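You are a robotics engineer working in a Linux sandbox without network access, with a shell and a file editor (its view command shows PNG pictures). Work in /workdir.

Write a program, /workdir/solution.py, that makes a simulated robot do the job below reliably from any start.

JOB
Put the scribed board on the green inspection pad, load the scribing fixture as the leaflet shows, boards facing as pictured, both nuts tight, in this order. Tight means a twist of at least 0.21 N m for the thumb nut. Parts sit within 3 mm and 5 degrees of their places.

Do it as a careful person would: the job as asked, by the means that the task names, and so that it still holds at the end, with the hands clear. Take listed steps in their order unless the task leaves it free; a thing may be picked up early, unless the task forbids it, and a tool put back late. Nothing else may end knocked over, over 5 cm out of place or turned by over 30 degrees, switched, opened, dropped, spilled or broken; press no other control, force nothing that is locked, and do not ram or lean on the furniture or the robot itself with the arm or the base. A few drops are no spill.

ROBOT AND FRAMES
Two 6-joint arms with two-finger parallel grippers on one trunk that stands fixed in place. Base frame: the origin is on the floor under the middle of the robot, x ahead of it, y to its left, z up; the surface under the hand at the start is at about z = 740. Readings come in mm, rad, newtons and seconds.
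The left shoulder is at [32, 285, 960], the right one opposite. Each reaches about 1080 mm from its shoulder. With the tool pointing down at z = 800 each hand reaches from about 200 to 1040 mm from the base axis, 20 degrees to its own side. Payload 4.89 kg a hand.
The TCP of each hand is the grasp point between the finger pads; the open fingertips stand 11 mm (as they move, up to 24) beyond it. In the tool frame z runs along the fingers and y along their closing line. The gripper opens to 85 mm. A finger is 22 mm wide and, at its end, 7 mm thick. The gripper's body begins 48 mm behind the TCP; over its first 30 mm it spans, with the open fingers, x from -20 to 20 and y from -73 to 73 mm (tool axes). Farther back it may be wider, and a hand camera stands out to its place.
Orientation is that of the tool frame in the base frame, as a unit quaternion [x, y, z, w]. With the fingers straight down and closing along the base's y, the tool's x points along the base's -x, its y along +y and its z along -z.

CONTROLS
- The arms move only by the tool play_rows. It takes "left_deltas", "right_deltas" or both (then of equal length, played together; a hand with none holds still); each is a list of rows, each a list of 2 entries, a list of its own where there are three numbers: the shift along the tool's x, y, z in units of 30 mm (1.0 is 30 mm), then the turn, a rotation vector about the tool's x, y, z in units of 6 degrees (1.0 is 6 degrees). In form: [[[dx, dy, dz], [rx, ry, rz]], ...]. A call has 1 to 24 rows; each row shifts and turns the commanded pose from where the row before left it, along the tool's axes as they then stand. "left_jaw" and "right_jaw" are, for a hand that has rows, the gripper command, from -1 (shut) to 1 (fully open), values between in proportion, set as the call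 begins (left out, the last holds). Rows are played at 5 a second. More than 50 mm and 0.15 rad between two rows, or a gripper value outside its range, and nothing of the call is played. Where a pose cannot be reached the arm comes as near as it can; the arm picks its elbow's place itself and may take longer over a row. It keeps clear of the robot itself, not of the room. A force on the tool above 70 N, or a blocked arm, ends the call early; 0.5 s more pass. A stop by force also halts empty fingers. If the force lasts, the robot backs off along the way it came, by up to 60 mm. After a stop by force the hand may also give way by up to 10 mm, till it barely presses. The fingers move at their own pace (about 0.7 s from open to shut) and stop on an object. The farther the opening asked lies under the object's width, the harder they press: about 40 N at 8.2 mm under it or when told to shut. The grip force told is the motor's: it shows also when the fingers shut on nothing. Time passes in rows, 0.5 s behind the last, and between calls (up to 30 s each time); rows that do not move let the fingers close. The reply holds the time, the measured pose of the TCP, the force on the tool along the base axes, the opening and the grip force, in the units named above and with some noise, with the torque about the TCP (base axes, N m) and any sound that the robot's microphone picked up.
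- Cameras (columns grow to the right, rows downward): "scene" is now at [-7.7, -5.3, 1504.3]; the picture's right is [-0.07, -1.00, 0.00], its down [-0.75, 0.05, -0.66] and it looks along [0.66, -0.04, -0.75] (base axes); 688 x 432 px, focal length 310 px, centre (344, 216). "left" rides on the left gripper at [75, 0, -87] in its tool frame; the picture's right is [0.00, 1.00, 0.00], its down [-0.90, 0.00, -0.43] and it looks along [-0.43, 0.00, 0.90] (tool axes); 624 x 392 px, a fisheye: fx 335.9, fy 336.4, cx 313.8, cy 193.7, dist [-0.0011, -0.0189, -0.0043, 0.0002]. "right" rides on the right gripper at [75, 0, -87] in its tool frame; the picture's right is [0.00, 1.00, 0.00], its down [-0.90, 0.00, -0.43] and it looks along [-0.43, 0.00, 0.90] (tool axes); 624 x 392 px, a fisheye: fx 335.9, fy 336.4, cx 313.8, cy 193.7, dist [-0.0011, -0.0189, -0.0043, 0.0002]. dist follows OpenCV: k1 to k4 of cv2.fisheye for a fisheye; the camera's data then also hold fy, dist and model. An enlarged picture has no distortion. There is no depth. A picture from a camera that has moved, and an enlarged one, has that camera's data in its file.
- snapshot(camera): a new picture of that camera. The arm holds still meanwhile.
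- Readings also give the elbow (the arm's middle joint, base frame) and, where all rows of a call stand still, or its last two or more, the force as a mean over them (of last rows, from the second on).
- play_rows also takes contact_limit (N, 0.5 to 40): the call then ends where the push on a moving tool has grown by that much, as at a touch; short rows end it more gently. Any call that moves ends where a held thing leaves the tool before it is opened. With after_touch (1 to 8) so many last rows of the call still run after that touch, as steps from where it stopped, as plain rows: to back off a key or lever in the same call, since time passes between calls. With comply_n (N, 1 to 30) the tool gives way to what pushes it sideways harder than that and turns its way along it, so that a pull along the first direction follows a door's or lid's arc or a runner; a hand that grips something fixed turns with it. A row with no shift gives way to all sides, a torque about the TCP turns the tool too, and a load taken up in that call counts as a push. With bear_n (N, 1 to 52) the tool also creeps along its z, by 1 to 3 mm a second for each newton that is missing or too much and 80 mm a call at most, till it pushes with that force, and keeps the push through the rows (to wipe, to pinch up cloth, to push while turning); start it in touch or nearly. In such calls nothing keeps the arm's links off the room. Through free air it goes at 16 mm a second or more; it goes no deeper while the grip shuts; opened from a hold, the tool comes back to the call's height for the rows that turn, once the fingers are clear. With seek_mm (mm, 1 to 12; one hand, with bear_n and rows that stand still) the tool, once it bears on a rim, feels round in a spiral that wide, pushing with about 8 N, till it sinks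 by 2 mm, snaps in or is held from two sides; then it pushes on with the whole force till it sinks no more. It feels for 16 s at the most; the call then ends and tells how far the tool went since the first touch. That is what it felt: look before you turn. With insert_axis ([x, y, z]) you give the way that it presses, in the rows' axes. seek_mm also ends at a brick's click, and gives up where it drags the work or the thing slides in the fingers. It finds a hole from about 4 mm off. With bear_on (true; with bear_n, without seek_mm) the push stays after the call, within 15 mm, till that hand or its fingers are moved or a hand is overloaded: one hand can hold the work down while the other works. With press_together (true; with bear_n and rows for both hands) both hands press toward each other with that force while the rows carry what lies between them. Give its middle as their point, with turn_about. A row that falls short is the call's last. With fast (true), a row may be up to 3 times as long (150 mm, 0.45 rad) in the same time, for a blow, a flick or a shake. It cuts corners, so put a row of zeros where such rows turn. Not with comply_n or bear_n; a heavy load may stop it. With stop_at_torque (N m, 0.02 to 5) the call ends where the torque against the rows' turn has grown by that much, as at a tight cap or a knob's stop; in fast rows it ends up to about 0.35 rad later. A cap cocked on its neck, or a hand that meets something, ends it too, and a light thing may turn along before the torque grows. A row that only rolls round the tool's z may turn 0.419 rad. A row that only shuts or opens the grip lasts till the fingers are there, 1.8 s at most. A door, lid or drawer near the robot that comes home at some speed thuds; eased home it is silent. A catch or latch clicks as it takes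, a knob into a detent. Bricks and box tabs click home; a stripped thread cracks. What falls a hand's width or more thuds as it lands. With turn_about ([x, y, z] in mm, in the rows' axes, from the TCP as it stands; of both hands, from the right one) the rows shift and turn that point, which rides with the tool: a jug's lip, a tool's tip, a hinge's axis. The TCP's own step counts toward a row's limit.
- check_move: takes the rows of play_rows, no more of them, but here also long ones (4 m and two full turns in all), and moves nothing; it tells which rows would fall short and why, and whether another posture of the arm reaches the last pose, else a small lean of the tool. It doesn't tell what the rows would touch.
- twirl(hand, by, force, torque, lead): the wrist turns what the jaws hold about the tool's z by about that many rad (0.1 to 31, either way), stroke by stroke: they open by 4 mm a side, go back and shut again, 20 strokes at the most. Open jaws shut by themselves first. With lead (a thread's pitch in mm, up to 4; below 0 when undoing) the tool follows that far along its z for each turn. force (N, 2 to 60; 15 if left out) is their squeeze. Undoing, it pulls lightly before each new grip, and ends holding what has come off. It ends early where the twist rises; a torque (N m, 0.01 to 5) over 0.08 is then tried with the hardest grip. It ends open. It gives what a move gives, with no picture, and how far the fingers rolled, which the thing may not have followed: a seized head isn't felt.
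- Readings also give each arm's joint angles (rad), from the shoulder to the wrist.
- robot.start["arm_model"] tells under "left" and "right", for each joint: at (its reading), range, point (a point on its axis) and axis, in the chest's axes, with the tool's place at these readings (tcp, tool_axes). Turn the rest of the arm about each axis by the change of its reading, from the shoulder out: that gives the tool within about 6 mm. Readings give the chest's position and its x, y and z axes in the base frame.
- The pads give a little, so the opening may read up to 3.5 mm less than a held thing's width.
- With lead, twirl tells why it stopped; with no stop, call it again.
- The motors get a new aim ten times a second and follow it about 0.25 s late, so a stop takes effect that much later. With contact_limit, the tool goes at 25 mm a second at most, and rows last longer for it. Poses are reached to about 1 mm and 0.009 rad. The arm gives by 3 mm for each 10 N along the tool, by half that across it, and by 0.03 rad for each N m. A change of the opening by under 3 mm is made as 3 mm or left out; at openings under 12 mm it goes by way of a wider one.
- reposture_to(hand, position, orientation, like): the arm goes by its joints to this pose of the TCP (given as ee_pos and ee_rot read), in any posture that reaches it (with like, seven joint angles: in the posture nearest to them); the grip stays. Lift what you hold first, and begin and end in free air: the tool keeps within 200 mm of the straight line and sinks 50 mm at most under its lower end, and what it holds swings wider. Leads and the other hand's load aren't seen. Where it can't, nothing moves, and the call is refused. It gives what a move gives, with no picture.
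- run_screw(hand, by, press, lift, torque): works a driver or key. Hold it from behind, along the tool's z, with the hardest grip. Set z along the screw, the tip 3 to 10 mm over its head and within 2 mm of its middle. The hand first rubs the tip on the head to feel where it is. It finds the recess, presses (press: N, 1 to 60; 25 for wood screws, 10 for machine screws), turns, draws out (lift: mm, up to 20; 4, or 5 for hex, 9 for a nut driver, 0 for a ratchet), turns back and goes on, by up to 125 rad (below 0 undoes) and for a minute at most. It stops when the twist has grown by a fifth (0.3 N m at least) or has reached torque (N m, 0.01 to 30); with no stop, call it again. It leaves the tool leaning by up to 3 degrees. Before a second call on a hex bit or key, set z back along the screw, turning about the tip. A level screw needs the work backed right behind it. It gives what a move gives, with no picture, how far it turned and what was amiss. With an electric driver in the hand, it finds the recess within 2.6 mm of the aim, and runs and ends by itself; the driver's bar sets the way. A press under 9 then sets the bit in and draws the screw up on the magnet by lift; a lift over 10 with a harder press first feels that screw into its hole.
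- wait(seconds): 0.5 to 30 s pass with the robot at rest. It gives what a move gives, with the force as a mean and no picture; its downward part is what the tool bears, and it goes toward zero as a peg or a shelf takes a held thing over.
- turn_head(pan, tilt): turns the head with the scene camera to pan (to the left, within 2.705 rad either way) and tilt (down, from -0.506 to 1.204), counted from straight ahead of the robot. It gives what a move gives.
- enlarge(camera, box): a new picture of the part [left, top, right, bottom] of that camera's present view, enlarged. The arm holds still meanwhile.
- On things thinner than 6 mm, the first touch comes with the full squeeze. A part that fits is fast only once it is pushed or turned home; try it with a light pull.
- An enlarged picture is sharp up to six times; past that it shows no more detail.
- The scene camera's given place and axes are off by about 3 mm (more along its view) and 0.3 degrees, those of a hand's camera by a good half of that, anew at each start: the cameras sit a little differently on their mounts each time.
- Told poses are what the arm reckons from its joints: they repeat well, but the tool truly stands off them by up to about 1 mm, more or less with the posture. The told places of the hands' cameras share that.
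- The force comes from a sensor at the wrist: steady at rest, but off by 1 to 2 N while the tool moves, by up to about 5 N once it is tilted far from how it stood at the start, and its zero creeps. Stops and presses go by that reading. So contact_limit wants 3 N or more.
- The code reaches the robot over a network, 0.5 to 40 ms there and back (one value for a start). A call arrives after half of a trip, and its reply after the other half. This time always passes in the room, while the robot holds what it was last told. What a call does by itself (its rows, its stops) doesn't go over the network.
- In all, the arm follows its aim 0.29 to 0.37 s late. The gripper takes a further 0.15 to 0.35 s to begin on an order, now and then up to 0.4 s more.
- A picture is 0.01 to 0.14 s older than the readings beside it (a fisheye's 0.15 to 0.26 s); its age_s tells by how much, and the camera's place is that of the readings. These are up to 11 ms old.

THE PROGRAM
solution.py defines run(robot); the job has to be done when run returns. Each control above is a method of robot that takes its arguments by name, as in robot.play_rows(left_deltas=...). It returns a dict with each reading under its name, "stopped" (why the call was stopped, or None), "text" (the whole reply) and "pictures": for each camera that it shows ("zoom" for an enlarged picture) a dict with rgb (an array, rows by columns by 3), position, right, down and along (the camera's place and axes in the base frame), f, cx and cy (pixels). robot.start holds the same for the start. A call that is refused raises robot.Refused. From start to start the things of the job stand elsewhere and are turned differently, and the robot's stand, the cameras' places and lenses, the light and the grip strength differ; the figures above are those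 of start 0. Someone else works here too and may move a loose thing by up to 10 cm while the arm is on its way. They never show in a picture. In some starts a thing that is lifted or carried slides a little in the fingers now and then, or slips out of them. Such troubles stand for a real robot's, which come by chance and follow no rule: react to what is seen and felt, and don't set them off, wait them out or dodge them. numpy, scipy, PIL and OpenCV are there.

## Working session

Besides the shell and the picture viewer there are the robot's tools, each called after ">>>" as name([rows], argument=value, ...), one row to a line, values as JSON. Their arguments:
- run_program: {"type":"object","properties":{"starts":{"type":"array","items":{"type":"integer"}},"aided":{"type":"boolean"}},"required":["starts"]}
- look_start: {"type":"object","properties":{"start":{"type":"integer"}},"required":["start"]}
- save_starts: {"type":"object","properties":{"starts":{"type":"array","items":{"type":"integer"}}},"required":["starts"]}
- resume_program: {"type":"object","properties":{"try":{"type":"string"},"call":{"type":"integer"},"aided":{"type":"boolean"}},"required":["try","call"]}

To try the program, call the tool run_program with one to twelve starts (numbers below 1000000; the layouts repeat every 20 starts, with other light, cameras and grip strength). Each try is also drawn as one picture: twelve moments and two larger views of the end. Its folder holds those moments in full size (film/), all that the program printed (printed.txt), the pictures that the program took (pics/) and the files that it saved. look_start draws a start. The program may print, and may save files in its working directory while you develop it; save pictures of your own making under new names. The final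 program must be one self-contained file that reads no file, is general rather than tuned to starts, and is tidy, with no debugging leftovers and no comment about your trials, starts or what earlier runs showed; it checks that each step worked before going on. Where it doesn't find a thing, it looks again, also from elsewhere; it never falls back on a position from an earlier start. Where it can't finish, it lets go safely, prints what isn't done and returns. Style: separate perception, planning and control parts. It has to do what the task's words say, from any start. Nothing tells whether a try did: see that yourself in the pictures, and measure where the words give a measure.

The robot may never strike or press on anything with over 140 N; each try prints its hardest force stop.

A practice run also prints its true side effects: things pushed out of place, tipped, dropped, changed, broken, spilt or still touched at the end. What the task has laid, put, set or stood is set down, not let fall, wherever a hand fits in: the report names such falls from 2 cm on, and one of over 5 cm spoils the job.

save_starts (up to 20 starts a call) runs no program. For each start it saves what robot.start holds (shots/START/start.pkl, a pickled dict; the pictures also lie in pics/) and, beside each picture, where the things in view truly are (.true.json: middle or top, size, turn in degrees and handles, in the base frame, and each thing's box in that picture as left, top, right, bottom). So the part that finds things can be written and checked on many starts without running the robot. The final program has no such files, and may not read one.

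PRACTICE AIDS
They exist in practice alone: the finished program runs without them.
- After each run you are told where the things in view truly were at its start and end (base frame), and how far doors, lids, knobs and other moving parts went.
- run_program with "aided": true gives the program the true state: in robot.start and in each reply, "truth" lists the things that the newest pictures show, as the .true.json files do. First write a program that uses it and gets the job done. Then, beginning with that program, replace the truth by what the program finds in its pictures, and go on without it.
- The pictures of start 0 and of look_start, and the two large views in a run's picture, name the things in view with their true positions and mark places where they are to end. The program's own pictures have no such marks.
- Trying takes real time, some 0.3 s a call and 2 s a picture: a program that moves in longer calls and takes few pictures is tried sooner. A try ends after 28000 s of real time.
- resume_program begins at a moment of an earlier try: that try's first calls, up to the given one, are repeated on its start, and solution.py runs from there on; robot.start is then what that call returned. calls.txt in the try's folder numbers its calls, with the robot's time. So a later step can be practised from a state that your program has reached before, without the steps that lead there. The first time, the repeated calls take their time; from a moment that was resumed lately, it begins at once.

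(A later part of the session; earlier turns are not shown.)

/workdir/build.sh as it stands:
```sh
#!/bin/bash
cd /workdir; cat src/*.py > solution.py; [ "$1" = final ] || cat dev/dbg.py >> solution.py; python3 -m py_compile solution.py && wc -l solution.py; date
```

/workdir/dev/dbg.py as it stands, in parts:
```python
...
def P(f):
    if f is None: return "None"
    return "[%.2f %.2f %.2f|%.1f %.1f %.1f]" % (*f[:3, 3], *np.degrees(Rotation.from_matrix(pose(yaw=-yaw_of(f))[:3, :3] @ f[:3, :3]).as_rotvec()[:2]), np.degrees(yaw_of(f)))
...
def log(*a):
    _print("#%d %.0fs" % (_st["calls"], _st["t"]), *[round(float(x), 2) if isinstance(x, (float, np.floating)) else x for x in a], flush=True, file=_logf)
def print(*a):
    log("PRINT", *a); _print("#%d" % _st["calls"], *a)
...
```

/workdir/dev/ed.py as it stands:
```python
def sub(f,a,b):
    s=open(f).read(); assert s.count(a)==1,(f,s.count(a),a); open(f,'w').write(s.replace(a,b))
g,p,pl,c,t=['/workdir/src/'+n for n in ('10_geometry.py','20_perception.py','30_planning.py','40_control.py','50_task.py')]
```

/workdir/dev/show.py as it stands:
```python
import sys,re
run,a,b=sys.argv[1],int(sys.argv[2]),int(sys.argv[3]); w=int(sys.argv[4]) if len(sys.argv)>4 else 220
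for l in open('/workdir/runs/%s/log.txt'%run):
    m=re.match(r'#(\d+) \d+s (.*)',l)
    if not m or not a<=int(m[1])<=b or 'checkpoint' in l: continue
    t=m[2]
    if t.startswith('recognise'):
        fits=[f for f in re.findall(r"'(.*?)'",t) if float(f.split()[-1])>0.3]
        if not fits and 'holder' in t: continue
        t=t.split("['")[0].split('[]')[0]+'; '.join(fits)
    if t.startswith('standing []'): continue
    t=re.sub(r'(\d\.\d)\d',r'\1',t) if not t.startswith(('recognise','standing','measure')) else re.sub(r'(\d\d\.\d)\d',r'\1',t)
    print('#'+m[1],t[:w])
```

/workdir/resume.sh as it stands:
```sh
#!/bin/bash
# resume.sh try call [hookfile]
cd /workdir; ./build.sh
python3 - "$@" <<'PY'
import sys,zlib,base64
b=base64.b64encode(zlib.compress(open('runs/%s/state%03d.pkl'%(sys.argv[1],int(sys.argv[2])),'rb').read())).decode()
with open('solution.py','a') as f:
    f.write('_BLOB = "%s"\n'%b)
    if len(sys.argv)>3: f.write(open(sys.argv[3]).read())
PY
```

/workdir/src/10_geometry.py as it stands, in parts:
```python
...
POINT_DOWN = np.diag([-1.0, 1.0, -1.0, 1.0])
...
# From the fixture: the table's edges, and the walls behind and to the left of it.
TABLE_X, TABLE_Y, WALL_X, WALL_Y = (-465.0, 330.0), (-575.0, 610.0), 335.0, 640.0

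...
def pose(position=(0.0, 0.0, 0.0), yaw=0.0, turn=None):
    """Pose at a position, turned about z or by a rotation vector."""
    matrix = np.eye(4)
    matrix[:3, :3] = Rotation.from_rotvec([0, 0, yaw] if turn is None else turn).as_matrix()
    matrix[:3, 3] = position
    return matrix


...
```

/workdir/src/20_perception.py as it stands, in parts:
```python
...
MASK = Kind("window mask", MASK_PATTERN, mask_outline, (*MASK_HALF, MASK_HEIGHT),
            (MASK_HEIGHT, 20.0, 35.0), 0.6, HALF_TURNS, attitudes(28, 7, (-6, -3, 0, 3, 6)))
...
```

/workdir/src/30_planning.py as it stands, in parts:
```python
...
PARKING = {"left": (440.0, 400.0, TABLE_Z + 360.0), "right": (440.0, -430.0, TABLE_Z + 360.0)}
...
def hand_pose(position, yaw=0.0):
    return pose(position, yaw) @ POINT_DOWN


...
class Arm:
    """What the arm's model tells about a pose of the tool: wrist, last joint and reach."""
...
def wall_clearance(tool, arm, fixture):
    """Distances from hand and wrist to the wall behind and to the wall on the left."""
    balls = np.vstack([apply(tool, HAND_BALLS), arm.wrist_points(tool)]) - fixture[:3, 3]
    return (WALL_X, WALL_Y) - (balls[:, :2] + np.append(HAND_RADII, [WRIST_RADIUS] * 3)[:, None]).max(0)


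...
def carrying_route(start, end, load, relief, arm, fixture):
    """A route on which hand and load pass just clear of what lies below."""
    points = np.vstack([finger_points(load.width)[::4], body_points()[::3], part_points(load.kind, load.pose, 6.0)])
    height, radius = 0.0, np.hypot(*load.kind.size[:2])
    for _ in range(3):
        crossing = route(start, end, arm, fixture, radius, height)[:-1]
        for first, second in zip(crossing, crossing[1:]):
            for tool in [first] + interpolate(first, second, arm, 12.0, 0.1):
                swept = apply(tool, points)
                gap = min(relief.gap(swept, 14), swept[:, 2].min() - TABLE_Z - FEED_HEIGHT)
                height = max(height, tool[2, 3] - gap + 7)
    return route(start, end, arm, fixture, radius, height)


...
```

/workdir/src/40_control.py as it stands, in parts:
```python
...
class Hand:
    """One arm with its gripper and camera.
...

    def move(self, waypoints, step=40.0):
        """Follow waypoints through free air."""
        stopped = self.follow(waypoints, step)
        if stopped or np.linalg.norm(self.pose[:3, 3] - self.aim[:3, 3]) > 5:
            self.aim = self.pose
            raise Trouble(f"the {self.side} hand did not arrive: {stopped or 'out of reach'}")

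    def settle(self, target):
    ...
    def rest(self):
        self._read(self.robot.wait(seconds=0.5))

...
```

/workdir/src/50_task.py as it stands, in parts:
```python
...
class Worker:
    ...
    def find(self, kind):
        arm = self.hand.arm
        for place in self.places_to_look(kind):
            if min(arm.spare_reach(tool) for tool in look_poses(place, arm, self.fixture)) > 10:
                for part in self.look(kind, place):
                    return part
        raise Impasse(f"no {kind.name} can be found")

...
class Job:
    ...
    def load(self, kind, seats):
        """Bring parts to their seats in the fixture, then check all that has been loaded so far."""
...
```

View /workdir/out/t.jpg

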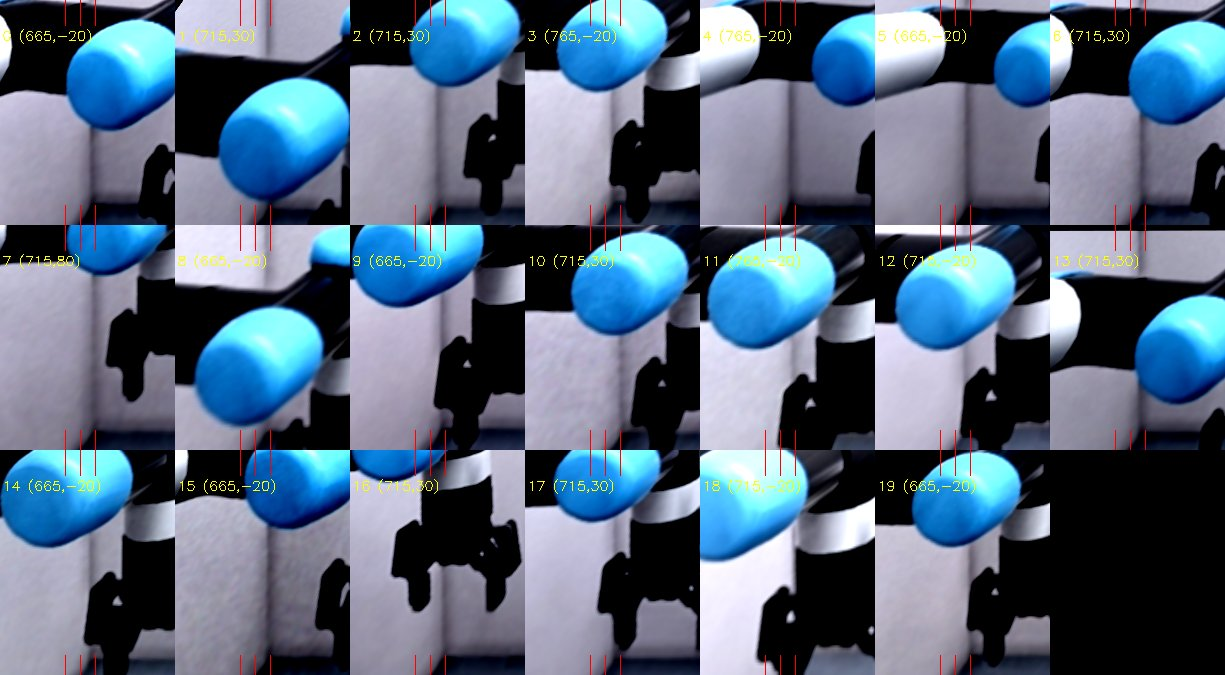

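```bash
cd /workdir && python3 - <<'EOF'
exec(open('/workdir/dev/ed.py').read())
sub(g,'(-575.0, 610.0), 335.0, 640.0','(-575.0, 610.0), 335.0, 615.0')
sub(c,'''        stopped = self.follow(waypoints, step)
        if stopped or np.linalg.norm(self.pose[:3, 3] - self.aim[:3, 3]) > 5:
''','''        stopped = self.follow(waypoints, step)
        if not stopped and self._miss() > 4:
            self.rest()
        if stopped or self._miss() > 7:
''')
sub(c,'''    def move(self, waypoints, step=40.0):''','''    def _miss(self):
        return np.linalg.norm(self.pose[:3, 3] - self.aim[:3, 3])

    def move(self, waypoints, step=40.0):''')
EOF
cat >> dev/dbg.py <<'EOF'
_follow = Hand.follow
def follow(self, *a, **k):
    r = _follow(self, *a, **k)
    if not r and self._miss() > 3.5: log("MISS", self.side, self.pose[:3, 3] - self.aim[:3, 3], P(self.aim @ POINT_DOWN))
    return r
Hand.follow = follow
EOF
python3 - <<'EOF'
exec(open('/workdir/dev/off.py').read())
import json
for s in range(20):
    d=pickle.load(open('shots/%d/start.pkl'%s,'rb'))
    tr=json.load(open(glob.glob('shots/%d/pics/*scene.true.json'%s)[0])); tr=tr if isinstance(tr,list) else tr.get('things',tr)
    pad=[t for t in tr if 'pad' in t['name']][0]; c=np.array(pad.get('top') or pad.get('centre'))+(150,0,22); fx=pose(c)
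    arm=Arm(d['arm_model']['left'],np.array(d['chest position']))
    B=[np.array(t['centre']) for t in tr if 'copper' in t['name']]
    print(s,len(B),round(min(wall_clearance(hand_pose(b+(0,0,14),1.57),arm,fx)[1] for b in B)),round(wall_clearance(hand_pose(PARKING['left']),arm,fx)[1]),round(wall_clearance(pose(d['left_ee_pos'])@POINT_DOWN,arm,fx)[1]),end=' | ')
EOF
```

```text
0 6 7 32 193 | 1 6 95 83 229 | 2 6 86 83 180 | 3 6 34 32 132 | 4 6 81 33 190 | 5 6 48 33 169 | 6 6 106 83 218 | 7 6 88 133 169 | 8 6 37 33 161 | 9 6 11 33 153 | 10 6 20 82 176 | 11 6 45 32 147 | 12 6 47 32 139 | 13 6 75 83 223 | 14 6 25 32 156 | 15 6 38 32 193 | 16 6 81 83 78 | 17 6 36 82 124 | 18 6 15 33 144 | 19 6 62 33 119 | 
```

```bash
cd /workdir && cat > hooks/one.py <<'EOF'
def _HOOK(job):
    job.steps = [("x", lambda: job.right.find(MASK))]
EOF
./resume.sh 027_start9 379 hooks/one.py
```

```text
2099 solution.py
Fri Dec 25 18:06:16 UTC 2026
```

>>> resume_program(try="027_start9", call=379, aided=true)

```text
start 9: the program ran to its end; ended at 516 s after 8 calls; force stops 0; side effects: none; picture: runs/028_start9/film.png
truly, at the start (base frame, mm): scribed board middle [629.0, -20.0, 765.0], turned -90.0 degrees; green inspection pad top [515.0, -20.0, 742.0], turned 90.0 degrees; small copper board middle [650.0, 409.0, 759.0], turned -60.0 degrees; small copper board middle [680.0, 352.0, 759.0], turned 116.0 degrees; small copper board middle [710.0, 296.0, 759.0], turned -65.0 degrees; small copper board middle [586.0, 374.0, 759.0], turned 121.0 degrees; small copper board middle [616.0, 318.0, 759.0], turned -61.0 degrees; small copper board middle [647.0, 262.0, 759.0], turned 115.0 degrees; window mask middle [743.0, -425.0, 755.0], turned -102.0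 degrees; locating pin middle [583.0, -239.0, 766.0], turned 81.0 degrees; locating pin middle [577.0, -283.0, 766.0], turned 81.0 degrees; thumb nut middle [501.0, -361.0, 747.0], turned 173.0 degrees; thumb nut middle [482.0, -113.0, 747.0], turned -172.0 degrees; pin holder middle [573.0, -310.0, 748.0], turned -99.0 degrees; feed plate middle [648.0, 335.0, 749.0], turned -62.0 degrees; leaflet middle [879.0, -14.0, 873.0], turned -88.0 degrees
truly, at the end (base frame, mm): scribed board middle [515.0, -21.0, 743.0], turned -90.0 degrees; green inspection pad top [515.0, -20.0, 742.0], turned 90.0 degrees; small copper board middle [701.0, 44.0, 765.0], turned -90.0 degrees; small copper board middle [629.0, -84.0, 765.0], turned -90.0 degrees; small copper board middle [629.0, 44.0, 765.0], turned -90.0 degrees; small copper board middle [701.0, -20.0, 765.0], turned -90.0 degrees; small copper board middle [701.0, -84.0, 765.0], turned -90.0 degrees; small copper board middle [629.0, -20.0, 765.0], turned -90.0 degrees; window mask middle [743.0, -425.0, 755.0], turned -102.0 degrees; locating pin middle [717.0, -133.0, 776.0], turned 81.0 degrees; locating pin middle [613.0, 93.0, 776.0], turned 81.0 degrees; thumb nut middle [501.0, -361.0, 747.0], turned 173.0 degrees; thumb nut middle [482.0, -113.0, 747.0], turned -172.0 degrees; pin holder middle [573.0, -310.0, 748.0], turned -99.0 degrees; feed plate middle [648.0, 335.0, 749.0], turned -62.0 degrees
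```

```bash
cd /workdir && python3 dev/show.py 028_start9 370 400 200; sed -n 378,384p runs/027_start9/calls.txt
```

```text
#380 MISS right [-1.3 -0.8  -4.9 ] [734.3 -382.0 950.0|0.0 -0.0 0.0]
#383 MISS right [-1.1 -1.   -5.3 ] [734.3 -462.0 950.0|0.0 0.0 0.0]
#385 recognise holder [ 572. -311.] 110 [572.8 -311.0 755.9|-0.0 0.0 81.3] 0.70
#385 recognise mask [ 744. -422.] 120.0 [743.5 -425.6 746.0|-0.0 0.1 -12.2] 1.00
#386 MISS right [-0.9  0.7 -4.2] [440.0 -430.0 1100.0|0.0 0.0 0.0]
378 504.1 s play_rows
379 504.2 s enlarge
380 506.9 s play_rows
381 507.9 s wait
382 508.8 s play_rows
383 509.8 s wait
384 511.5 s play_rows
```

```bash
cd /workdir && sed -i 's/tool\[2, 3\] - gap + 7)/tool[2, 3] - gap + 9)/' src/30_planning.py && ./build.sh && cat dev/sum.py
```

```text
2099 solution.py
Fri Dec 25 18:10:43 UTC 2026
import sys,re,glob
for d in sorted(glob.glob('/workdir/runs/%s*'%sys.argv[1])):
    try: L=open(d+'/log.txt').read().split('\n')
    except: continue
    print('==',d.split('/')[-1],L[-2][:14])
    last=''
    for l in L:
        if ' grasp ' in l: last=l[:110]
        if re.search('STOP|PRINT|SOUND',l) and 'Trying again: the left hand did not' not in l and 'Trying again: the right hand did not' not in l:
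            print('  ',l.replace('; the commanded pose is now the measured one','')[:170], '| after', last.split(' grasp ')[-1][:12] if 'STOP' in l else '')
```

>>> run_program(starts=[26,27,29,30,31,32,33,35,37,38,39,20])

```text
start 26: the program ran to its end; ended at 1059 s after 507 calls; force stops 0; side effects: none; picture: runs/029_start26/film.png
truly, at the start (base frame, mm): scribed board middle [679.0, 30.0, 765.0], turned -90.0 degrees; green inspection pad top [565.0, 30.0, 742.0], turned 90.0 degrees; small copper board middle [648.0, 326.0, 759.0], turned -112.0 degrees; small copper board middle [622.0, 268.0, 759.0], turned 64.0 degrees; small copper board middle [596.0, 209.0, 759.0], turned -117.0 degrees; small copper board middle [582.0, 355.0, 759.0], turned 69.0 degrees; small copper board middle [556.0, 297.0, 759.0], turned -113.0 degrees; small copper board middle [530.0, 238.0, 759.0], turned 63.0 degrees; window mask middle [821.0, -336.0, 755.0], turned 59.0 degrees; locating pin middle [591.0, -163.0, 766.0], turned 94.0 degrees; locating pin middle [594.0, -208.0, 766.0], turned 94.0 degrees; thumb nut middle [533.0, -117.0, 747.0], turned -136.0 degrees; thumb nut middle [518.0, -229.0, 747.0], turned -21.0 degrees; feed plate middle [589.0, 282.0, 749.0], turned -114.0 degrees; pin holder middle [596.0, -235.0, 748.0], turned -86.0 degrees; leaflet middle [927.0, 53.0, 873.0], turned -87.0 degrees
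truly, at the end (base frame, mm): scribed board middle [565.0, 29.0, 743.0], turned -90.0 degrees; green inspection pad top [565.0, 30.0, 742.0], turned 90.0 degrees; small copper board middle [679.0, -34.0, 765.0], turned -90.0 degrees; small copper board middle [679.0, 94.0, 765.0], turned -90.0 degrees; small copper board middle [679.0, 30.0, 765.0], turned -90.0 degrees; small copper board middle [751.0, 30.0, 765.0], turned -90.0 degrees; small copper board middle [751.0, 94.0, 765.0], turned -90.0 degrees; small copper board middle [751.0, -34.0, 765.0], turned -90.0 degrees; window mask middle [715.0, 29.0, 780.0], turned -90.0 degrees; locating pin middle [767.0, -83.0, 776.0], turned 94.0 degrees; locating pin middle [663.0, 143.0, 776.0], turned 94.0 degrees; thumb nut middle [715.0, 143.0, 779.0], turned 110.0 degrees; thumb nut middle [715.0, -83.0, 779.0], turned -85.0 degrees; feed plate middle [589.0, 282.0, 749.0], turned -114.0 degrees; pin holder middle [596.0, -236.0, 748.0], turned -86.0 degrees

start 27: the program ran to its end; ended at 1066 s after 502 calls; force stops 0; side effects: none; picture: runs/029_start27/film.png
truly, at the start (base frame, mm): scribed board middle [679.0, 80.0, 765.0], turned -90.0 degrees; green inspection pad top [565.0, 80.0, 742.0], turned 90.0 degrees; small copper board middle [621.0, 441.0, 759.0], turned -62.0 degrees; small copper board middle [649.0, 384.0, 759.0], turned 114.0 degrees; small copper board middle [677.0, 326.0, 759.0], turned -67.0 degrees; small copper board middle [556.0, 410.0, 759.0], turned 119.0 degrees; small copper board middle [584.0, 352.0, 759.0], turned -63.0 degrees; small copper board middle [612.0, 295.0, 759.0], turned 113.0 degrees; window mask middle [805.0, -306.0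, 755.0], turned 90.0 degrees; locating pin middle [522.0, -81.0, 766.0], turned 75.0 degrees; locating pin middle [511.0, -125.0, 766.0], turned 75.0 degrees; thumb nut middle [694.0, -78.0, 747.0], turned -117.0 degrees; thumb nut middle [673.0, -297.0, 747.0], turned -16.0 degrees; pin holder middle [504.0, -151.0, 748.0], turned -105.0 degrees; feed plate middle [617.0, 368.0, 749.0], turned -64.0 degrees; leaflet middle [937.0, 78.0, 873.0], turned -91.0 degrees
truly, at the end (base frame, mm): scribed board middle [565.0, 80.0, 743.0], turned -90.0 degrees; green inspection pad top [565.0, 80.0, 742.0], turned 90.0 degrees; small copper board middle [751.0, 80.0, 765.0], turned -90.0 degrees; small copper board middle [679.0, 16.0, 765.0], turned -90.0 degrees; small copper board middle [679.0, 144.0, 765.0], turned -90.0 degrees; small copper board middle [751.0, 16.0, 765.0], turned -90.0 degrees; small copper board middle [751.0, 144.0, 765.0], turned -90.0 degrees; small copper board middle [679.0, 80.0, 765.0], turned -90.0 degrees; window mask middle [715.0, 80.0, 780.0], turned -90.0 degrees; locating pin middle [767.0, -33.0, 776.0], turned 76.0 degrees; locating pin middle [663.0, 193.0, 776.0], turned 75.0 degrees; thumb nut middle [715.0, 193.0, 779.0], turned -140.0 degrees; thumb nut middle [715.0, -33.0, 779.0], turned -88.0 degrees; feed plate middle [617.0, 368.0, 749.0], turned -64.0 degrees

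start 29: the program ran to its end; ended at 1222 s after 579 calls; force stops 0; side effects: none; picture: runs/029_start29/film.png
truly, at the start (base frame, mm): scribed board middle [629.0, -20.0, 765.0], turned -90.0 degrees; green inspection pad top [515.0, -20.0, 742.0], turned 90.0 degrees; small copper board middle [650.0, 409.0, 759.0], turned -60.0 degrees; small copper board middle [680.0, 352.0, 759.0], turned 116.0 degrees; small copper board middle [710.0, 296.0, 759.0], turned -65.0 degrees; small copper board middle [586.0, 374.0, 759.0], turned 121.0 degrees; small copper board middle [616.0, 318.0, 759.0], turned -61.0 degrees; small copper board middle [647.0, 262.0, 759.0], turned 115.0 degrees; window mask middle [743.0, -425.0, 755.0], turned -102.0 degrees; locating pin middle [583.0, -239.0, 766.0], turned 81.0 degrees; locating pin middle [577.0, -283.0, 766.0], turned 81.0 degrees; thumb nut middle [501.0, -361.0, 747.0], turned 173.0 degrees; thumb nut middle [482.0, -113.0, 747.0], turned -172.0 degrees; feed plate middle [648.0, 335.0, 749.0], turned -62.0 degrees; pin holder middle [573.0, -310.0, 748.0], turned -99.0 degrees; leaflet middle [879.0, -14.0, 873.0], turned -88.0 degrees
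truly, at the end (base frame, mm): scribed board middle [515.0, -21.0, 743.0], turned -90.0 degrees; green inspection pad top [515.0, -20.0, 742.0], turned 90.0 degrees; small copper board middle [629.0, -20.0, 765.0], turned -90.0 degrees; small copper board middle [629.0, -84.0, 765.0], turned -90.0 degrees; small copper board middle [629.0, 44.0, 765.0], turned -90.0 degrees; small copper board middle [701.0, -84.0, 765.0], turned -90.0 degrees; small copper board middle [701.0, -20.0, 765.0], turned -90.0 degrees; small copper board middle [701.0, 44.0, 765.0], turned -90.0 degrees; window mask middle [665.0, -20.0, 780.0], turned -90.0 degrees; locating pin middle [717.0, -133.0, 776.0], turned 81.0 degrees; locating pin middle [613.0, 93.0, 776.0], turned 81.0 degrees; thumb nut middle [665.0, -133.0, 779.0], turned 102.0 degrees; thumb nut middle [665.0, 93.0, 779.0], turned 73.0 degrees; pin holder middle [573.0, -309.0, 748.0], turned -99.0 degrees; feed plate middle [648.0, 335.0, 749.0], turned -62.0 degrees
#118 Trying again: the left hand did not arrive: stopped in row 22 (left hand): the held thing left the tool; the commanded pose is now the measured one
#295 Trying again: the copper board has to be gripped anew
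#423 Trying again: the window mask is no longer where it was

start 30: the program ran to its end; ended at 1171 s after 550 calls; force stops 0; side effects: none; picture: runs/029_start30/film.png
truly, at the start (base frame, mm): scribed board middle [679.0, 30.0, 765.0], turned -90.0 degrees; green inspection pad top [565.0, 30.0, 742.0], turned 90.0 degrees; small copper board middle [722.0, 425.0, 759.0], turned -118.0 degrees; small copper board middle [690.0, 370.0, 759.0], turned 58.0 degrees; small copper board middle [658.0, 315.0, 759.0], turned -123.0 degrees; small copper board middle [660.0, 461.0, 759.0], turned 63.0 degrees; small copper board middle [628.0, 406.0, 759.0], turned -119.0 degrees; small copper board middle [595.0, 351.0, 759.0], turned 57.0 degrees; window mask middle [810.0, -341.0, 755.0], turned 51.0 degrees; locating pin middle [482.0, -154.0, 766.0], turned 93.0 degrees; locating pin middle [484.0, -198.0, 766.0], turned 93.0 degrees; thumb nut middle [554.0, -222.0, 747.0], turned 100.0 degrees; thumb nut middle [520.0, -154.0, 747.0], turned 130.0 degrees; feed plate middle [659.0, 388.0, 749.0], turned -120.0 degrees; pin holder middle [486.0, -225.0, 748.0], turned -87.0 degrees
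truly, at the end (base frame, mm): scribed board middle [565.0, 29.0, 743.0], turned -90.0 degrees; green inspection pad top [565.0, 30.0, 742.0], turned 90.0 degrees; small copper board middle [679.0, 30.0, 765.0], turned -90.0 degrees; small copper board middle [751.0, 94.0, 765.0], turned -90.0 degrees; small copper board middle [679.0, 94.0, 765.0], turned -90.0 degrees; small copper board middle [679.0, -34.0, 765.0], turned -90.0 degrees; small copper board middle [751.0, 30.0, 765.0], turned -90.0 degrees; small copper board middle [751.0, -34.0, 765.0], turned -90.0 degrees; window mask middle [715.0, 30.0, 780.0], turned 90.0 degrees; locating pin middle [767.0, -83.0, 776.0], turned 93.0 degrees; locating pin middle [663.0, 143.0, 776.0], turned 93.0 degrees; thumb nut middle [715.0, 143.0, 779.0], turned -2.0 degrees; thumb nut middle [715.0, -83.0, 779.0], turned 71.0 degrees; pin holder middle [486.0, -226.0, 748.0], turned -87.0 degrees; feed plate middle [659.0, 388.0, 749.0], turned -120.0 degrees

start 31: the program ran to its end; ended at 1114 s after 506 calls; force stops 0; side effects: none; picture: runs/029_start31/film.png
truly, at the start (base frame, mm): scribed board middle [729.0, -20.0, 765.0], turned -90.0 degrees; green inspection pad top [615.0, -20.0, 742.0], turned 90.0 degrees; small copper board middle [778.0, 362.0, 759.0], turned -77.0 degrees; small copper board middle [790.0, 300.0, 759.0], turned 99.0 degrees; small copper board middle [803.0, 237.0, 759.0], turned -82.0 degrees; small copper board middle [707.0, 349.0, 759.0], turned 104.0 degrees; small copper board middle [720.0, 286.0, 759.0], turned -78.0 degrees; small copper board middle [732.0, 223.0, 759.0], turned 98.0 degrees; window mask middle [846.0, -408.0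, 755.0], turned -76.0 degrees; locating pin middle [645.0, -198.0, 766.0], turned 90.0 degrees; locating pin middle [645.0, -243.0, 766.0], turned 90.0 degrees; thumb nut middle [588.0, -183.0, 747.0], turned -4.0 degrees; thumb nut middle [637.0, -395.0, 747.0], turned -110.0 degrees; pin holder middle [645.0, -270.0, 748.0], turned -90.0 degrees; feed plate middle [755.0, 293.0, 749.0], turned -79.0 degrees; leaflet middle [983.0, 37.0, 873.0], turned -93.0 degrees
truly, at the end (base frame, mm): scribed board middle [615.0, -21.0, 743.0], turned -90.0 degrees; green inspection pad top [615.0, -20.0, 742.0], turned 90.0 degrees; small copper board middle [729.0, 44.0, 765.0], turned -90.0 degrees; small copper board middle [729.0, -20.0, 765.0], turned -90.0 degrees; small copper board middle [729.0, -84.0, 765.0], turned -90.0 degrees; small copper board middle [801.0, -83.0, 765.0], turned -90.0 degrees; small copper board middle [801.0, -20.0, 765.0], turned -90.0 degrees; small copper board middle [801.0, 44.0, 765.0], turned -90.0 degrees; window mask middle [765.0, -20.0, 780.0], turned -90.0 degrees; locating pin middle [817.0, -133.0, 776.0], turned 90.0 degrees; locating pin middle [713.0, 93.0, 776.0], turned 91.0 degrees; thumb nut middle [765.0, 93.0, 779.0], turned -112.0 degrees; thumb nut middle [765.0, -133.0, 779.0], turned 113.0 degrees; pin holder middle [645.0, -269.0, 748.0], turned -90.0 degrees

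start 32: the program ran to its end; ended at 1117 s after 525 calls; force stops 0; side effects: none; picture: runs/029_start32/film.png
truly, at the start (base frame, mm): scribed board middle [679.0, -20.0, 765.0], turned -90.0 degrees; green inspection pad top [565.0, -20.0, 742.0], turned 90.0 degrees; small copper board middle [658.0, 363.0, 759.0], turned -75.0 degrees; small copper board middle [672.0, 300.0, 759.0], turned 101.0 degrees; small copper board middle [686.0, 238.0, 759.0], turned -80.0 degrees; small copper board middle [588.0, 347.0, 759.0], turned 106.0 degrees; small copper board middle [602.0, 284.0, 759.0], turned -76.0 degrees; small copper board middle [616.0, 222.0, 759.0], turned 100.0 degrees; window mask middle [743.0, -407.0, 755.0], turned -98.0 degrees; locating pin middle [613.0, -246.0, 766.0], turned 89.0 degrees; locating pin middle [612.0, -291.0, 766.0], turned 89.0 degrees; thumb nut middle [786.0, -208.0, 747.0], turned -135.0 degrees; thumb nut middle [516.0, -186.0, 747.0], turned -144.0 degrees; pin holder middle [611.0, -318.0, 748.0], turned -91.0 degrees; feed plate middle [637.0, 292.0, 749.0], turned -77.0 degrees; leaflet middle [923.0, -23.0, 873.0], turned -90.0 degrees
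truly, at the end (base frame, mm): scribed board middle [565.0, -20.0, 743.0], turned -89.0 degrees; green inspection pad top [565.0, -20.0, 742.0], turned 90.0 degrees; small copper board middle [679.0, -20.0, 765.0], turned -90.0 degrees; small copper board middle [679.0, -84.0, 765.0], turned -90.0 degrees; small copper board middle [679.0, 44.0, 765.0], turned -90.0 degrees; small copper board middle [751.0, -84.0, 765.0], turned -90.0 degrees; small copper board middle [751.0, -20.0, 765.0], turned -90.0 degrees; small copper board middle [751.0, 44.0, 765.0], turned -90.0 degrees; window mask middle [715.0, -20.0, 780.0], turned -90.0 degrees; locating pin middle [767.0, -133.0, 776.0], turned 88.0 degrees; locating pin middle [663.0, 93.0, 776.0], turned 89.0 degrees; thumb nut middle [715.0, 93.0, 779.0], turned 98.0 degrees; thumb nut middle [715.0, -133.0, 779.0], turned 138.0 degrees; pin holder middle [611.0, -318.0, 748.0], turned -91.0 degrees; feed plate middle [637.0, 292.0, 749.0], turned -77.0 degrees

start 33: the program ran to its end; ended at 1200 s after 576 calls; force stops 0; side effects: none; picture: runs/029_start33/film.png
truly, at the start (base frame, mm): scribed board middle [679.0, 30.0, 765.0], turned -90.0 degrees; green inspection pad top [565.0, 30.0, 742.0], turned 90.0 degrees; small copper board middle [689.0, 389.0, 759.0], turned -69.0 degrees; small copper board middle [710.0, 328.0, 759.0], turned 107.0 degrees; small copper board middle [730.0, 267.0, 759.0], turned -74.0 degrees; small copper board middle [621.0, 366.0, 759.0], turned 112.0 degrees; small copper board middle [641.0, 305.0, 759.0], turned -70.0 degrees; small copper board middle [662.0, 245.0, 759.0], turned 106.0 degrees; window mask middle [816.0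, -341.0, 755.0], turned -174.0 degrees; locating pin middle [528.0, -167.0, 766.0], turned 72.0 degrees; locating pin middle [514.0, -210.0, 766.0], turned 72.0 degrees; thumb nut middle [669.0, -132.0, 747.0], turned 172.0 degrees; thumb nut middle [438.0, -255.0, 747.0], turned -148.0 degrees; pin holder middle [506.0, -236.0, 748.0], turned -108.0 degrees; feed plate middle [676.0, 317.0, 749.0], turned -71.0 degrees
truly, at the end (base frame, mm): scribed board middle [565.0, 30.0, 743.0], turned -90.0 degrees; green inspection pad top [565.0, 30.0, 742.0], turned 90.0 degrees; small copper board middle [679.0, 94.0, 765.0], turned -90.0 degrees; small copper board middle [679.0, -34.0, 765.0], turned -90.0 degrees; small copper board middle [751.0, 30.0, 765.0], turned -90.0 degrees; small copper board middle [679.0, 30.0, 765.0], turned -90.0 degrees; small copper board middle [751.0, 94.0, 765.0], turned -90.0 degrees; small copper board middle [751.0, -34.0, 765.0], turned -90.0 degrees; window mask middle [716.0, 29.0, 780.0], turned -90.0 degrees; locating pin middle [767.0, -83.0, 776.0], turned 79.0 degrees; locating pin middle [663.0, 143.0, 776.0], turned 72.0 degrees; thumb nut middle [715.0, 143.0, 779.0], turned 142.0 degrees; thumb nut middle [715.0, -83.0, 779.0], turned -13.0 degrees; pin holder middle [506.0, -236.0, 748.0], turned -108.0 degrees; feed plate middle [676.0, 317.0, 749.0], turned -71.0 degrees
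#359 Trying again: the window mask is no longer where it was

start 35: the program ran to its end; ended at 1224 s after 515 calls; force stops 0; side effects: none; picture: runs/029_start35/film.png
truly, at the start (base frame, mm): scribed board middle [629.0, -20.0, 765.0], turned -90.0 degrees; green inspection pad top [515.0, -20.0, 742.0], turned 90.0 degrees; small copper board middle [639.0, 376.0, 759.0], turned -85.0 degrees; small copper board middle [642.0, 312.0, 759.0], turned 91.0 degrees; small copper board middle [645.0, 248.0, 759.0], turned -90.0 degrees; small copper board middle [567.0, 372.0, 759.0], turned 96.0 degrees; small copper board middle [570.0, 308.0, 759.0], turned -86.0 degrees; small copper board middle [573.0, 244.0, 759.0], turned 90.0 degrees; window mask middle [761.0, -375.0, 755.0], turned -98.0 degrees; locating pin middle [562.0, -221.0, 766.0], turned 84.0 degrees; locating pin middle [558.0, -266.0, 766.0], turned 84.0 degrees; thumb nut middle [490.0, -242.0, 747.0], turned -59.0 degrees; thumb nut middle [585.0, -372.0, 747.0], turned -86.0 degrees; pin holder middle [555.0, -293.0, 748.0], turned -96.0 degrees; feed plate middle [606.0, 310.0, 749.0], turned -87.0 degrees
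truly, at the end (base frame, mm): scribed board middle [514.0, -21.0, 743.0], turned -89.0 degrees; green inspection pad top [515.0, -20.0, 742.0], turned 90.0 degrees; small copper board middle [629.0, -20.0, 765.0], turned -90.0 degrees; small copper board middle [629.0, -84.0, 765.0], turned -90.0 degrees; small copper board middle [701.0, -84.0, 765.0], turned -90.0 degrees; small copper board middle [629.0, 44.0, 765.0], turned -90.0 degrees; small copper board middle [701.0, -20.0, 765.0], turned -90.0 degrees; small copper board middle [701.0, 44.0, 765.0], turned -90.0 degrees; window mask middle [665.0, -20.0, 780.0], turned 90.0 degrees; locating pin middle [717.0, -133.0, 776.0], turned 84.0 degrees; locating pin middle [613.0, 93.0, 776.0], turned 84.0 degrees; thumb nut middle [665.0, 93.0, 779.0], turned -167.0 degrees; thumb nut middle [665.0, -133.0, 779.0], turned -151.0 degrees; pin holder middle [555.0, -293.0, 748.0], turned -96.0 degrees; feed plate middle [606.0, 310.0, 749.0], turned -87.0 degrees

start 37: the program ran to its end; ended at 1077 s after 501 calls; force stops 0; side effects: none; picture: runs/029_start37/film.png
truly, at the start (base frame, mm): scribed board middle [679.0, 30.0, 765.0], turned -90.0 degrees; green inspection pad top [565.0, 30.0, 742.0], turned 90.0 degrees; small copper board middle [757.0, 416.0, 759.0], turned -106.0 degrees; small copper board middle [738.0, 355.0, 759.0], turned 70.0 degrees; small copper board middle [718.0, 294.0, 759.0], turned -111.0 degrees; small copper board middle [689.0, 438.0, 759.0], turned 75.0 degrees; small copper board middle [669.0, 377.0, 759.0], turned -107.0 degrees; small copper board middle [649.0, 316.0, 759.0], turned 69.0 degrees; window mask middle [847.0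, -331.0, 755.0], turned 138.0 degrees; locating pin middle [620.0, -172.0, 766.0], turned 102.0 degrees; locating pin middle [630.0, -216.0, 766.0], turned 102.0 degrees; thumb nut middle [538.0, -170.0, 747.0], turned 89.0 degrees; thumb nut middle [604.0, -56.0, 747.0], turned -163.0 degrees; feed plate middle [703.0, 366.0, 749.0], turned -108.0 degrees; pin holder middle [635.0, -242.0, 748.0], turned -78.0 degrees
truly, at the end (base frame, mm): scribed board middle [565.0, 30.0, 743.0], turned -89.0 degrees; green inspection pad top [565.0, 30.0, 742.0], turned 90.0 degrees; small copper board middle [751.0, 94.0, 765.0], turned -90.0 degrees; small copper board middle [679.0, -34.0, 765.0], turned -90.0 degrees; small copper board middle [679.0, 94.0, 765.0], turned -90.0 degrees; small copper board middle [751.0, 30.0, 765.0], turned -90.0 degrees; small copper board middle [751.0, -34.0, 765.0], turned -90.0 degrees; small copper board middle [679.0, 30.0, 765.0], turned -90.0 degrees; window mask middle [714.0, 30.0, 780.0], turned 90.0 degrees; locating pin middle [767.0, -83.0, 776.0], turned 102.0 degrees; locating pin middle [663.0, 143.0, 776.0], turned 102.0 degrees; thumb nut middle [715.0, -83.0, 779.0], turned 16.0 degrees; thumb nut middle [715.0, 143.0, 779.0], turned 91.0 degrees; feed plate middle [703.0, 366.0, 749.0], turned -108.0 degrees; pin holder middle [635.0, -241.0, 748.0], turned -78.0 degrees

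start 38: the program ran to its end; ended at 1214 s after 575 calls; force stops 0; side effects: none; picture: runs/029_start38/film.png
truly, at the start (base frame, mm): scribed board middle [679.0, -20.0, 765.0], turned -90.0 degrees; green inspection pad top [565.0, -20.0, 742.0], turned 90.0 degrees; small copper board middle [768.0, 374.0, 759.0], turned -110.0 degrees; small copper board middle [744.0, 314.0, 759.0], turned 66.0 degrees; small copper board middle [720.0, 255.0, 759.0], turned -115.0 degrees; small copper board middle [701.0, 401.0, 759.0], turned 71.0 degrees; small copper board middle [677.0, 341.0, 759.0], turned -111.0 degrees; small copper board middle [654.0, 282.0, 759.0], turned 65.0 degrees; window mask middle [811.0, -389.0, 755.0], turned 170.0 degrees; locating pin middle [556.0, -197.0, 766.0], turned 63.0 degrees; locating pin middle [535.0, -237.0, 766.0], turned 63.0 degrees; thumb nut middle [766.0, -183.0, 747.0], turned -80.0 degrees; thumb nut middle [758.0, -238.0, 747.0], turned -1.0 degrees; pin holder middle [523.0, -261.0, 748.0], turned -117.0 degrees; feed plate middle [711.0, 328.0, 749.0], turned -112.0 degrees
truly, at the end (base frame, mm): scribed board middle [565.0, -21.0, 743.0], turned -90.0 degrees; green inspection pad top [565.0, -20.0, 742.0], turned 90.0 degrees; small copper board middle [679.0, -20.0, 765.0], turned -90.0 degrees; small copper board middle [679.0, 44.0, 765.0], turned -90.0 degrees; small copper board middle [679.0, -84.0, 765.0], turned -90.0 degrees; small copper board middle [751.0, -84.0, 765.0], turned -90.0 degrees; small copper board middle [751.0, -20.0, 765.0], turned -90.0 degrees; small copper board middle [751.0, 44.0, 765.0], turned -90.0 degrees; window mask middle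 [714.0, -19.0, 780.0], turned -90.0 degrees; locating pin middle [767.0, -133.0, 776.0], turned 57.0 degrees; locating pin middle [663.0, 93.0, 776.0], turned 68.0 degrees; thumb nut middle [715.0, 93.0, 779.0], turned -136.0 degrees; thumb nut middle [715.0, -133.0, 779.0], turned -82.0 degrees; pin holder middle [523.0, -261.0, 748.0], turned -117.0 degrees

start 39: the program ran to its end; ended at 1047 s after 492 calls; force stops 0; side effects: none; picture: runs/029_start39/film.png
truly, at the start (base frame, mm): scribed board middle [629.0, -20.0, 765.0], turned -90.0 degrees; green inspection pad top [515.0, -20.0, 742.0], turned 90.0 degrees; small copper board middle [709.0, 343.0, 759.0], turned -86.0 degrees; small copper board middle [711.0, 279.0, 759.0], turned 90.0 degrees; small copper board middle [714.0, 215.0, 759.0], turned -91.0 degrees; small copper board middle [637.0, 340.0, 759.0], turned 95.0 degrees; small copper board middle [639.0, 276.0, 759.0], turned -87.0 degrees; small copper board middle [642.0, 212.0, 759.0], turned 89.0 degrees; window mask middle [792.0, -397.0, 755.0], turned -141.0 degrees; locating pin middle [540.0, -149.0, 766.0], turned 84.0 degrees; locating pin middle [536.0, -193.0, 766.0], turned 84.0 degrees; thumb nut middle [452.0, -342.0, 747.0], turned 134.0 degrees; thumb nut middle [635.0, -193.0, 747.0], turned -46.0 degrees; pin holder middle [533.0, -220.0, 748.0], turned -96.0 degrees; feed plate middle [675.0, 278.0, 749.0], turned -88.0 degrees; leaflet middle [881.0, 5.0, 873.0], turned -87.0 degrees
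truly, at the end (base frame, mm): scribed board middle [514.0, -20.0, 743.0], turned -89.0 degrees; green inspection pad top [515.0, -20.0, 742.0], turned 90.0 degrees; small copper board middle [629.0, -20.0, 765.0], turned -90.0 degrees; small copper board middle [629.0, 44.0, 765.0], turned -90.0 degrees; small copper board middle [701.0, -84.0, 765.0], turned -90.0 degrees; small copper board middle [629.0, -84.0, 765.0], turned -90.0 degrees; small copper board middle [701.0, 44.0, 765.0], turned -90.0 degrees; small copper board middle [701.0, -20.0, 765.0], turned -90.0 degrees; window mask middle [666.0, -19.0, 780.0], turned -90.0 degrees; locating pin middle [717.0, -133.0, 776.0], turned 83.0 degrees; locating pin middle [613.0, 93.0, 776.0], turned 84.0 degrees; thumb nut middle [665.0, -133.0, 779.0], turned 68.0 degrees; thumb nut middle [665.0, 93.0, 779.0], turned 142.0 degrees; pin holder middle [533.0, -220.0, 748.0], turned -96.0 degrees; feed plate middle [675.0, 278.0, 749.0], turned -88.0 degrees

start 20: the program ran to its end; ended at 1134 s after 524 calls; force stops 0; side effects: none; picture: runs/029_start20/film.png
truly, at the start (base frame, mm): scribed board middle [629.0, -20.0, 765.0], turned -90.0 degrees; green inspection pad top [515.0, -20.0, 742.0], turned 90.0 degrees; small copper board middle [677.0, 386.0, 759.0], turned -113.0 degrees; small copper board middle [650.0, 328.0, 759.0], turned 63.0 degrees; small copper board middle [623.0, 270.0, 759.0], turned -118.0 degrees; small copper board middle [611.0, 416.0, 759.0], turned 68.0 degrees; small copper board middle [585.0, 358.0, 759.0], turned -114.0 degrees; small copper board middle [558.0, 300.0, 759.0], turned 62.0 degrees; window mask middle [794.0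, -439.0, 755.0], turned -45.0 degrees; locating pin middle [546.0, -193.0, 766.0], turned 66.0 degrees; locating pin middle [528.0, -234.0, 766.0], turned 66.0 degrees; thumb nut middle [719.0, -244.0, 747.0], turned -32.0 degrees; thumb nut middle [540.0, -125.0, 747.0], turned 10.0 degrees; feed plate middle [617.0, 343.0, 749.0], turned -115.0 degrees; pin holder middle [517.0, -259.0, 748.0], turned -114.0 degrees; leaflet middle [879.0, -12.0, 873.0], turned -90.0 degrees
truly, at the end (base frame, mm): scribed board middle [515.0, -21.0, 743.0], turned -91.0 degrees; green inspection pad top [515.0, -20.0, 742.0], turned 90.0 degrees; small copper board middle [629.0, 44.0, 765.0], turned -90.0 degrees; small copper board middle [629.0, -84.0, 765.0], turned -90.0 degrees; small copper board middle [629.0, -20.0, 765.0], turned -90.0 degrees; small copper board middle [701.0, 44.0, 765.0], turned -90.0 degrees; small copper board middle [701.0, -20.0, 765.0], turned -90.0 degrees; small copper board middle [701.0, -84.0, 765.0], turned -90.0 degrees; window mask middle [665.0, -20.0, 780.0], turned -90.0 degrees; locating pin middle [717.0, -133.0, 776.0], turned 67.0 degrees; locating pin middle [612.0, 93.0, 776.0], turned 65.0 degrees; thumb nut middle [665.0, -133.0, 779.0], turned -117.0 degrees; thumb nut middle [665.0, 93.0, 779.0], turned -95.0 degrees; pin holder middle [517.0, -259.0, 748.0], turned -114.0 degrees; feed plate middle [617.0, 343.0, 749.0], turned -115.0 degrees
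#369 Trying again: the window mask is no longer where it was
```

```bash
cd /workdir && ls && cat build.sh && wc -l src/*.py dev/dbg.py && ls runs | tail -20 && python3 dev/sum.py 029 | head -100
```

```text
__pycache__
build.sh
dev
hook.sh
hooks
old
out
pics
resume.sh
runs
shots
solution.py
src
src_bak_1
start0
#!/bin/bash
cd /workdir; cat src/*.py > solution.py; [ "$1" = final ] || cat dev/dbg.py >> solution.py; python3 -m py_compile solution.py && wc -l solution.py; date
   149 src/10_geometry.py
   705 src/20_perception.py
   435 src/30_planning.py
   136 src/40_control.py
   507 src/50_task.py
   167 dev/dbg.py
  2099 total
024_start7
025_start7
026_start10
027_start13
027_start2
027_start8
027_start9
028_start9
029_start20
029_start26
029_start27
029_start29
029_start30
029_start31
029_start32
029_start33
029_start35
029_start37
029_start38
029_start39
== 029_start20 #523 1130s mea
   #369 493s PRINT Trying again: the window mask is no longer where it was | after 
== 029_start26 #506 1055s mea
== 029_start27 #501 1062s mea
== 029_start29 #578 1218s mea
   #118 176s STOP stopped in row 22 (left hand): the held thing left the tool [681.6, -2.5, 818.8] [438.3, -429.7, 1100.8] | after copper board
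   #295 419s PRINT Trying again: the copper board has to be gripped anew | after 
   #423 594s PRINT Trying again: the window mask is no longer where it was | after 
== 029_start30 #549 1167s mea
== 029_start31 #505 1110s mea
== 029_start32 #524 1114s mea
== 029_start33 #575 1196s mea
   #359 484s PRINT Trying again: the window mask is no longer where it was | after 
   #393 547s STOP stopped in row 7 (right hand): it sank and bears again, or is held from two sides [440.1, 399.3, 1100.5] [715.7, 31.4, 797.4] | after window mask 
== 029_start35 #514 1220s mea
== 029_start37 #500 1074s mea
== 029_start38 #574 1210s mea
   #392 544s STOP stopped in row 7 (right hand): it sank and bears again, or is held from two sides [440.2, 398.5, 1099.0] [715.2, -22.0, 799.4] | after window mask 
== 029_start39 #491 1043s mea
```

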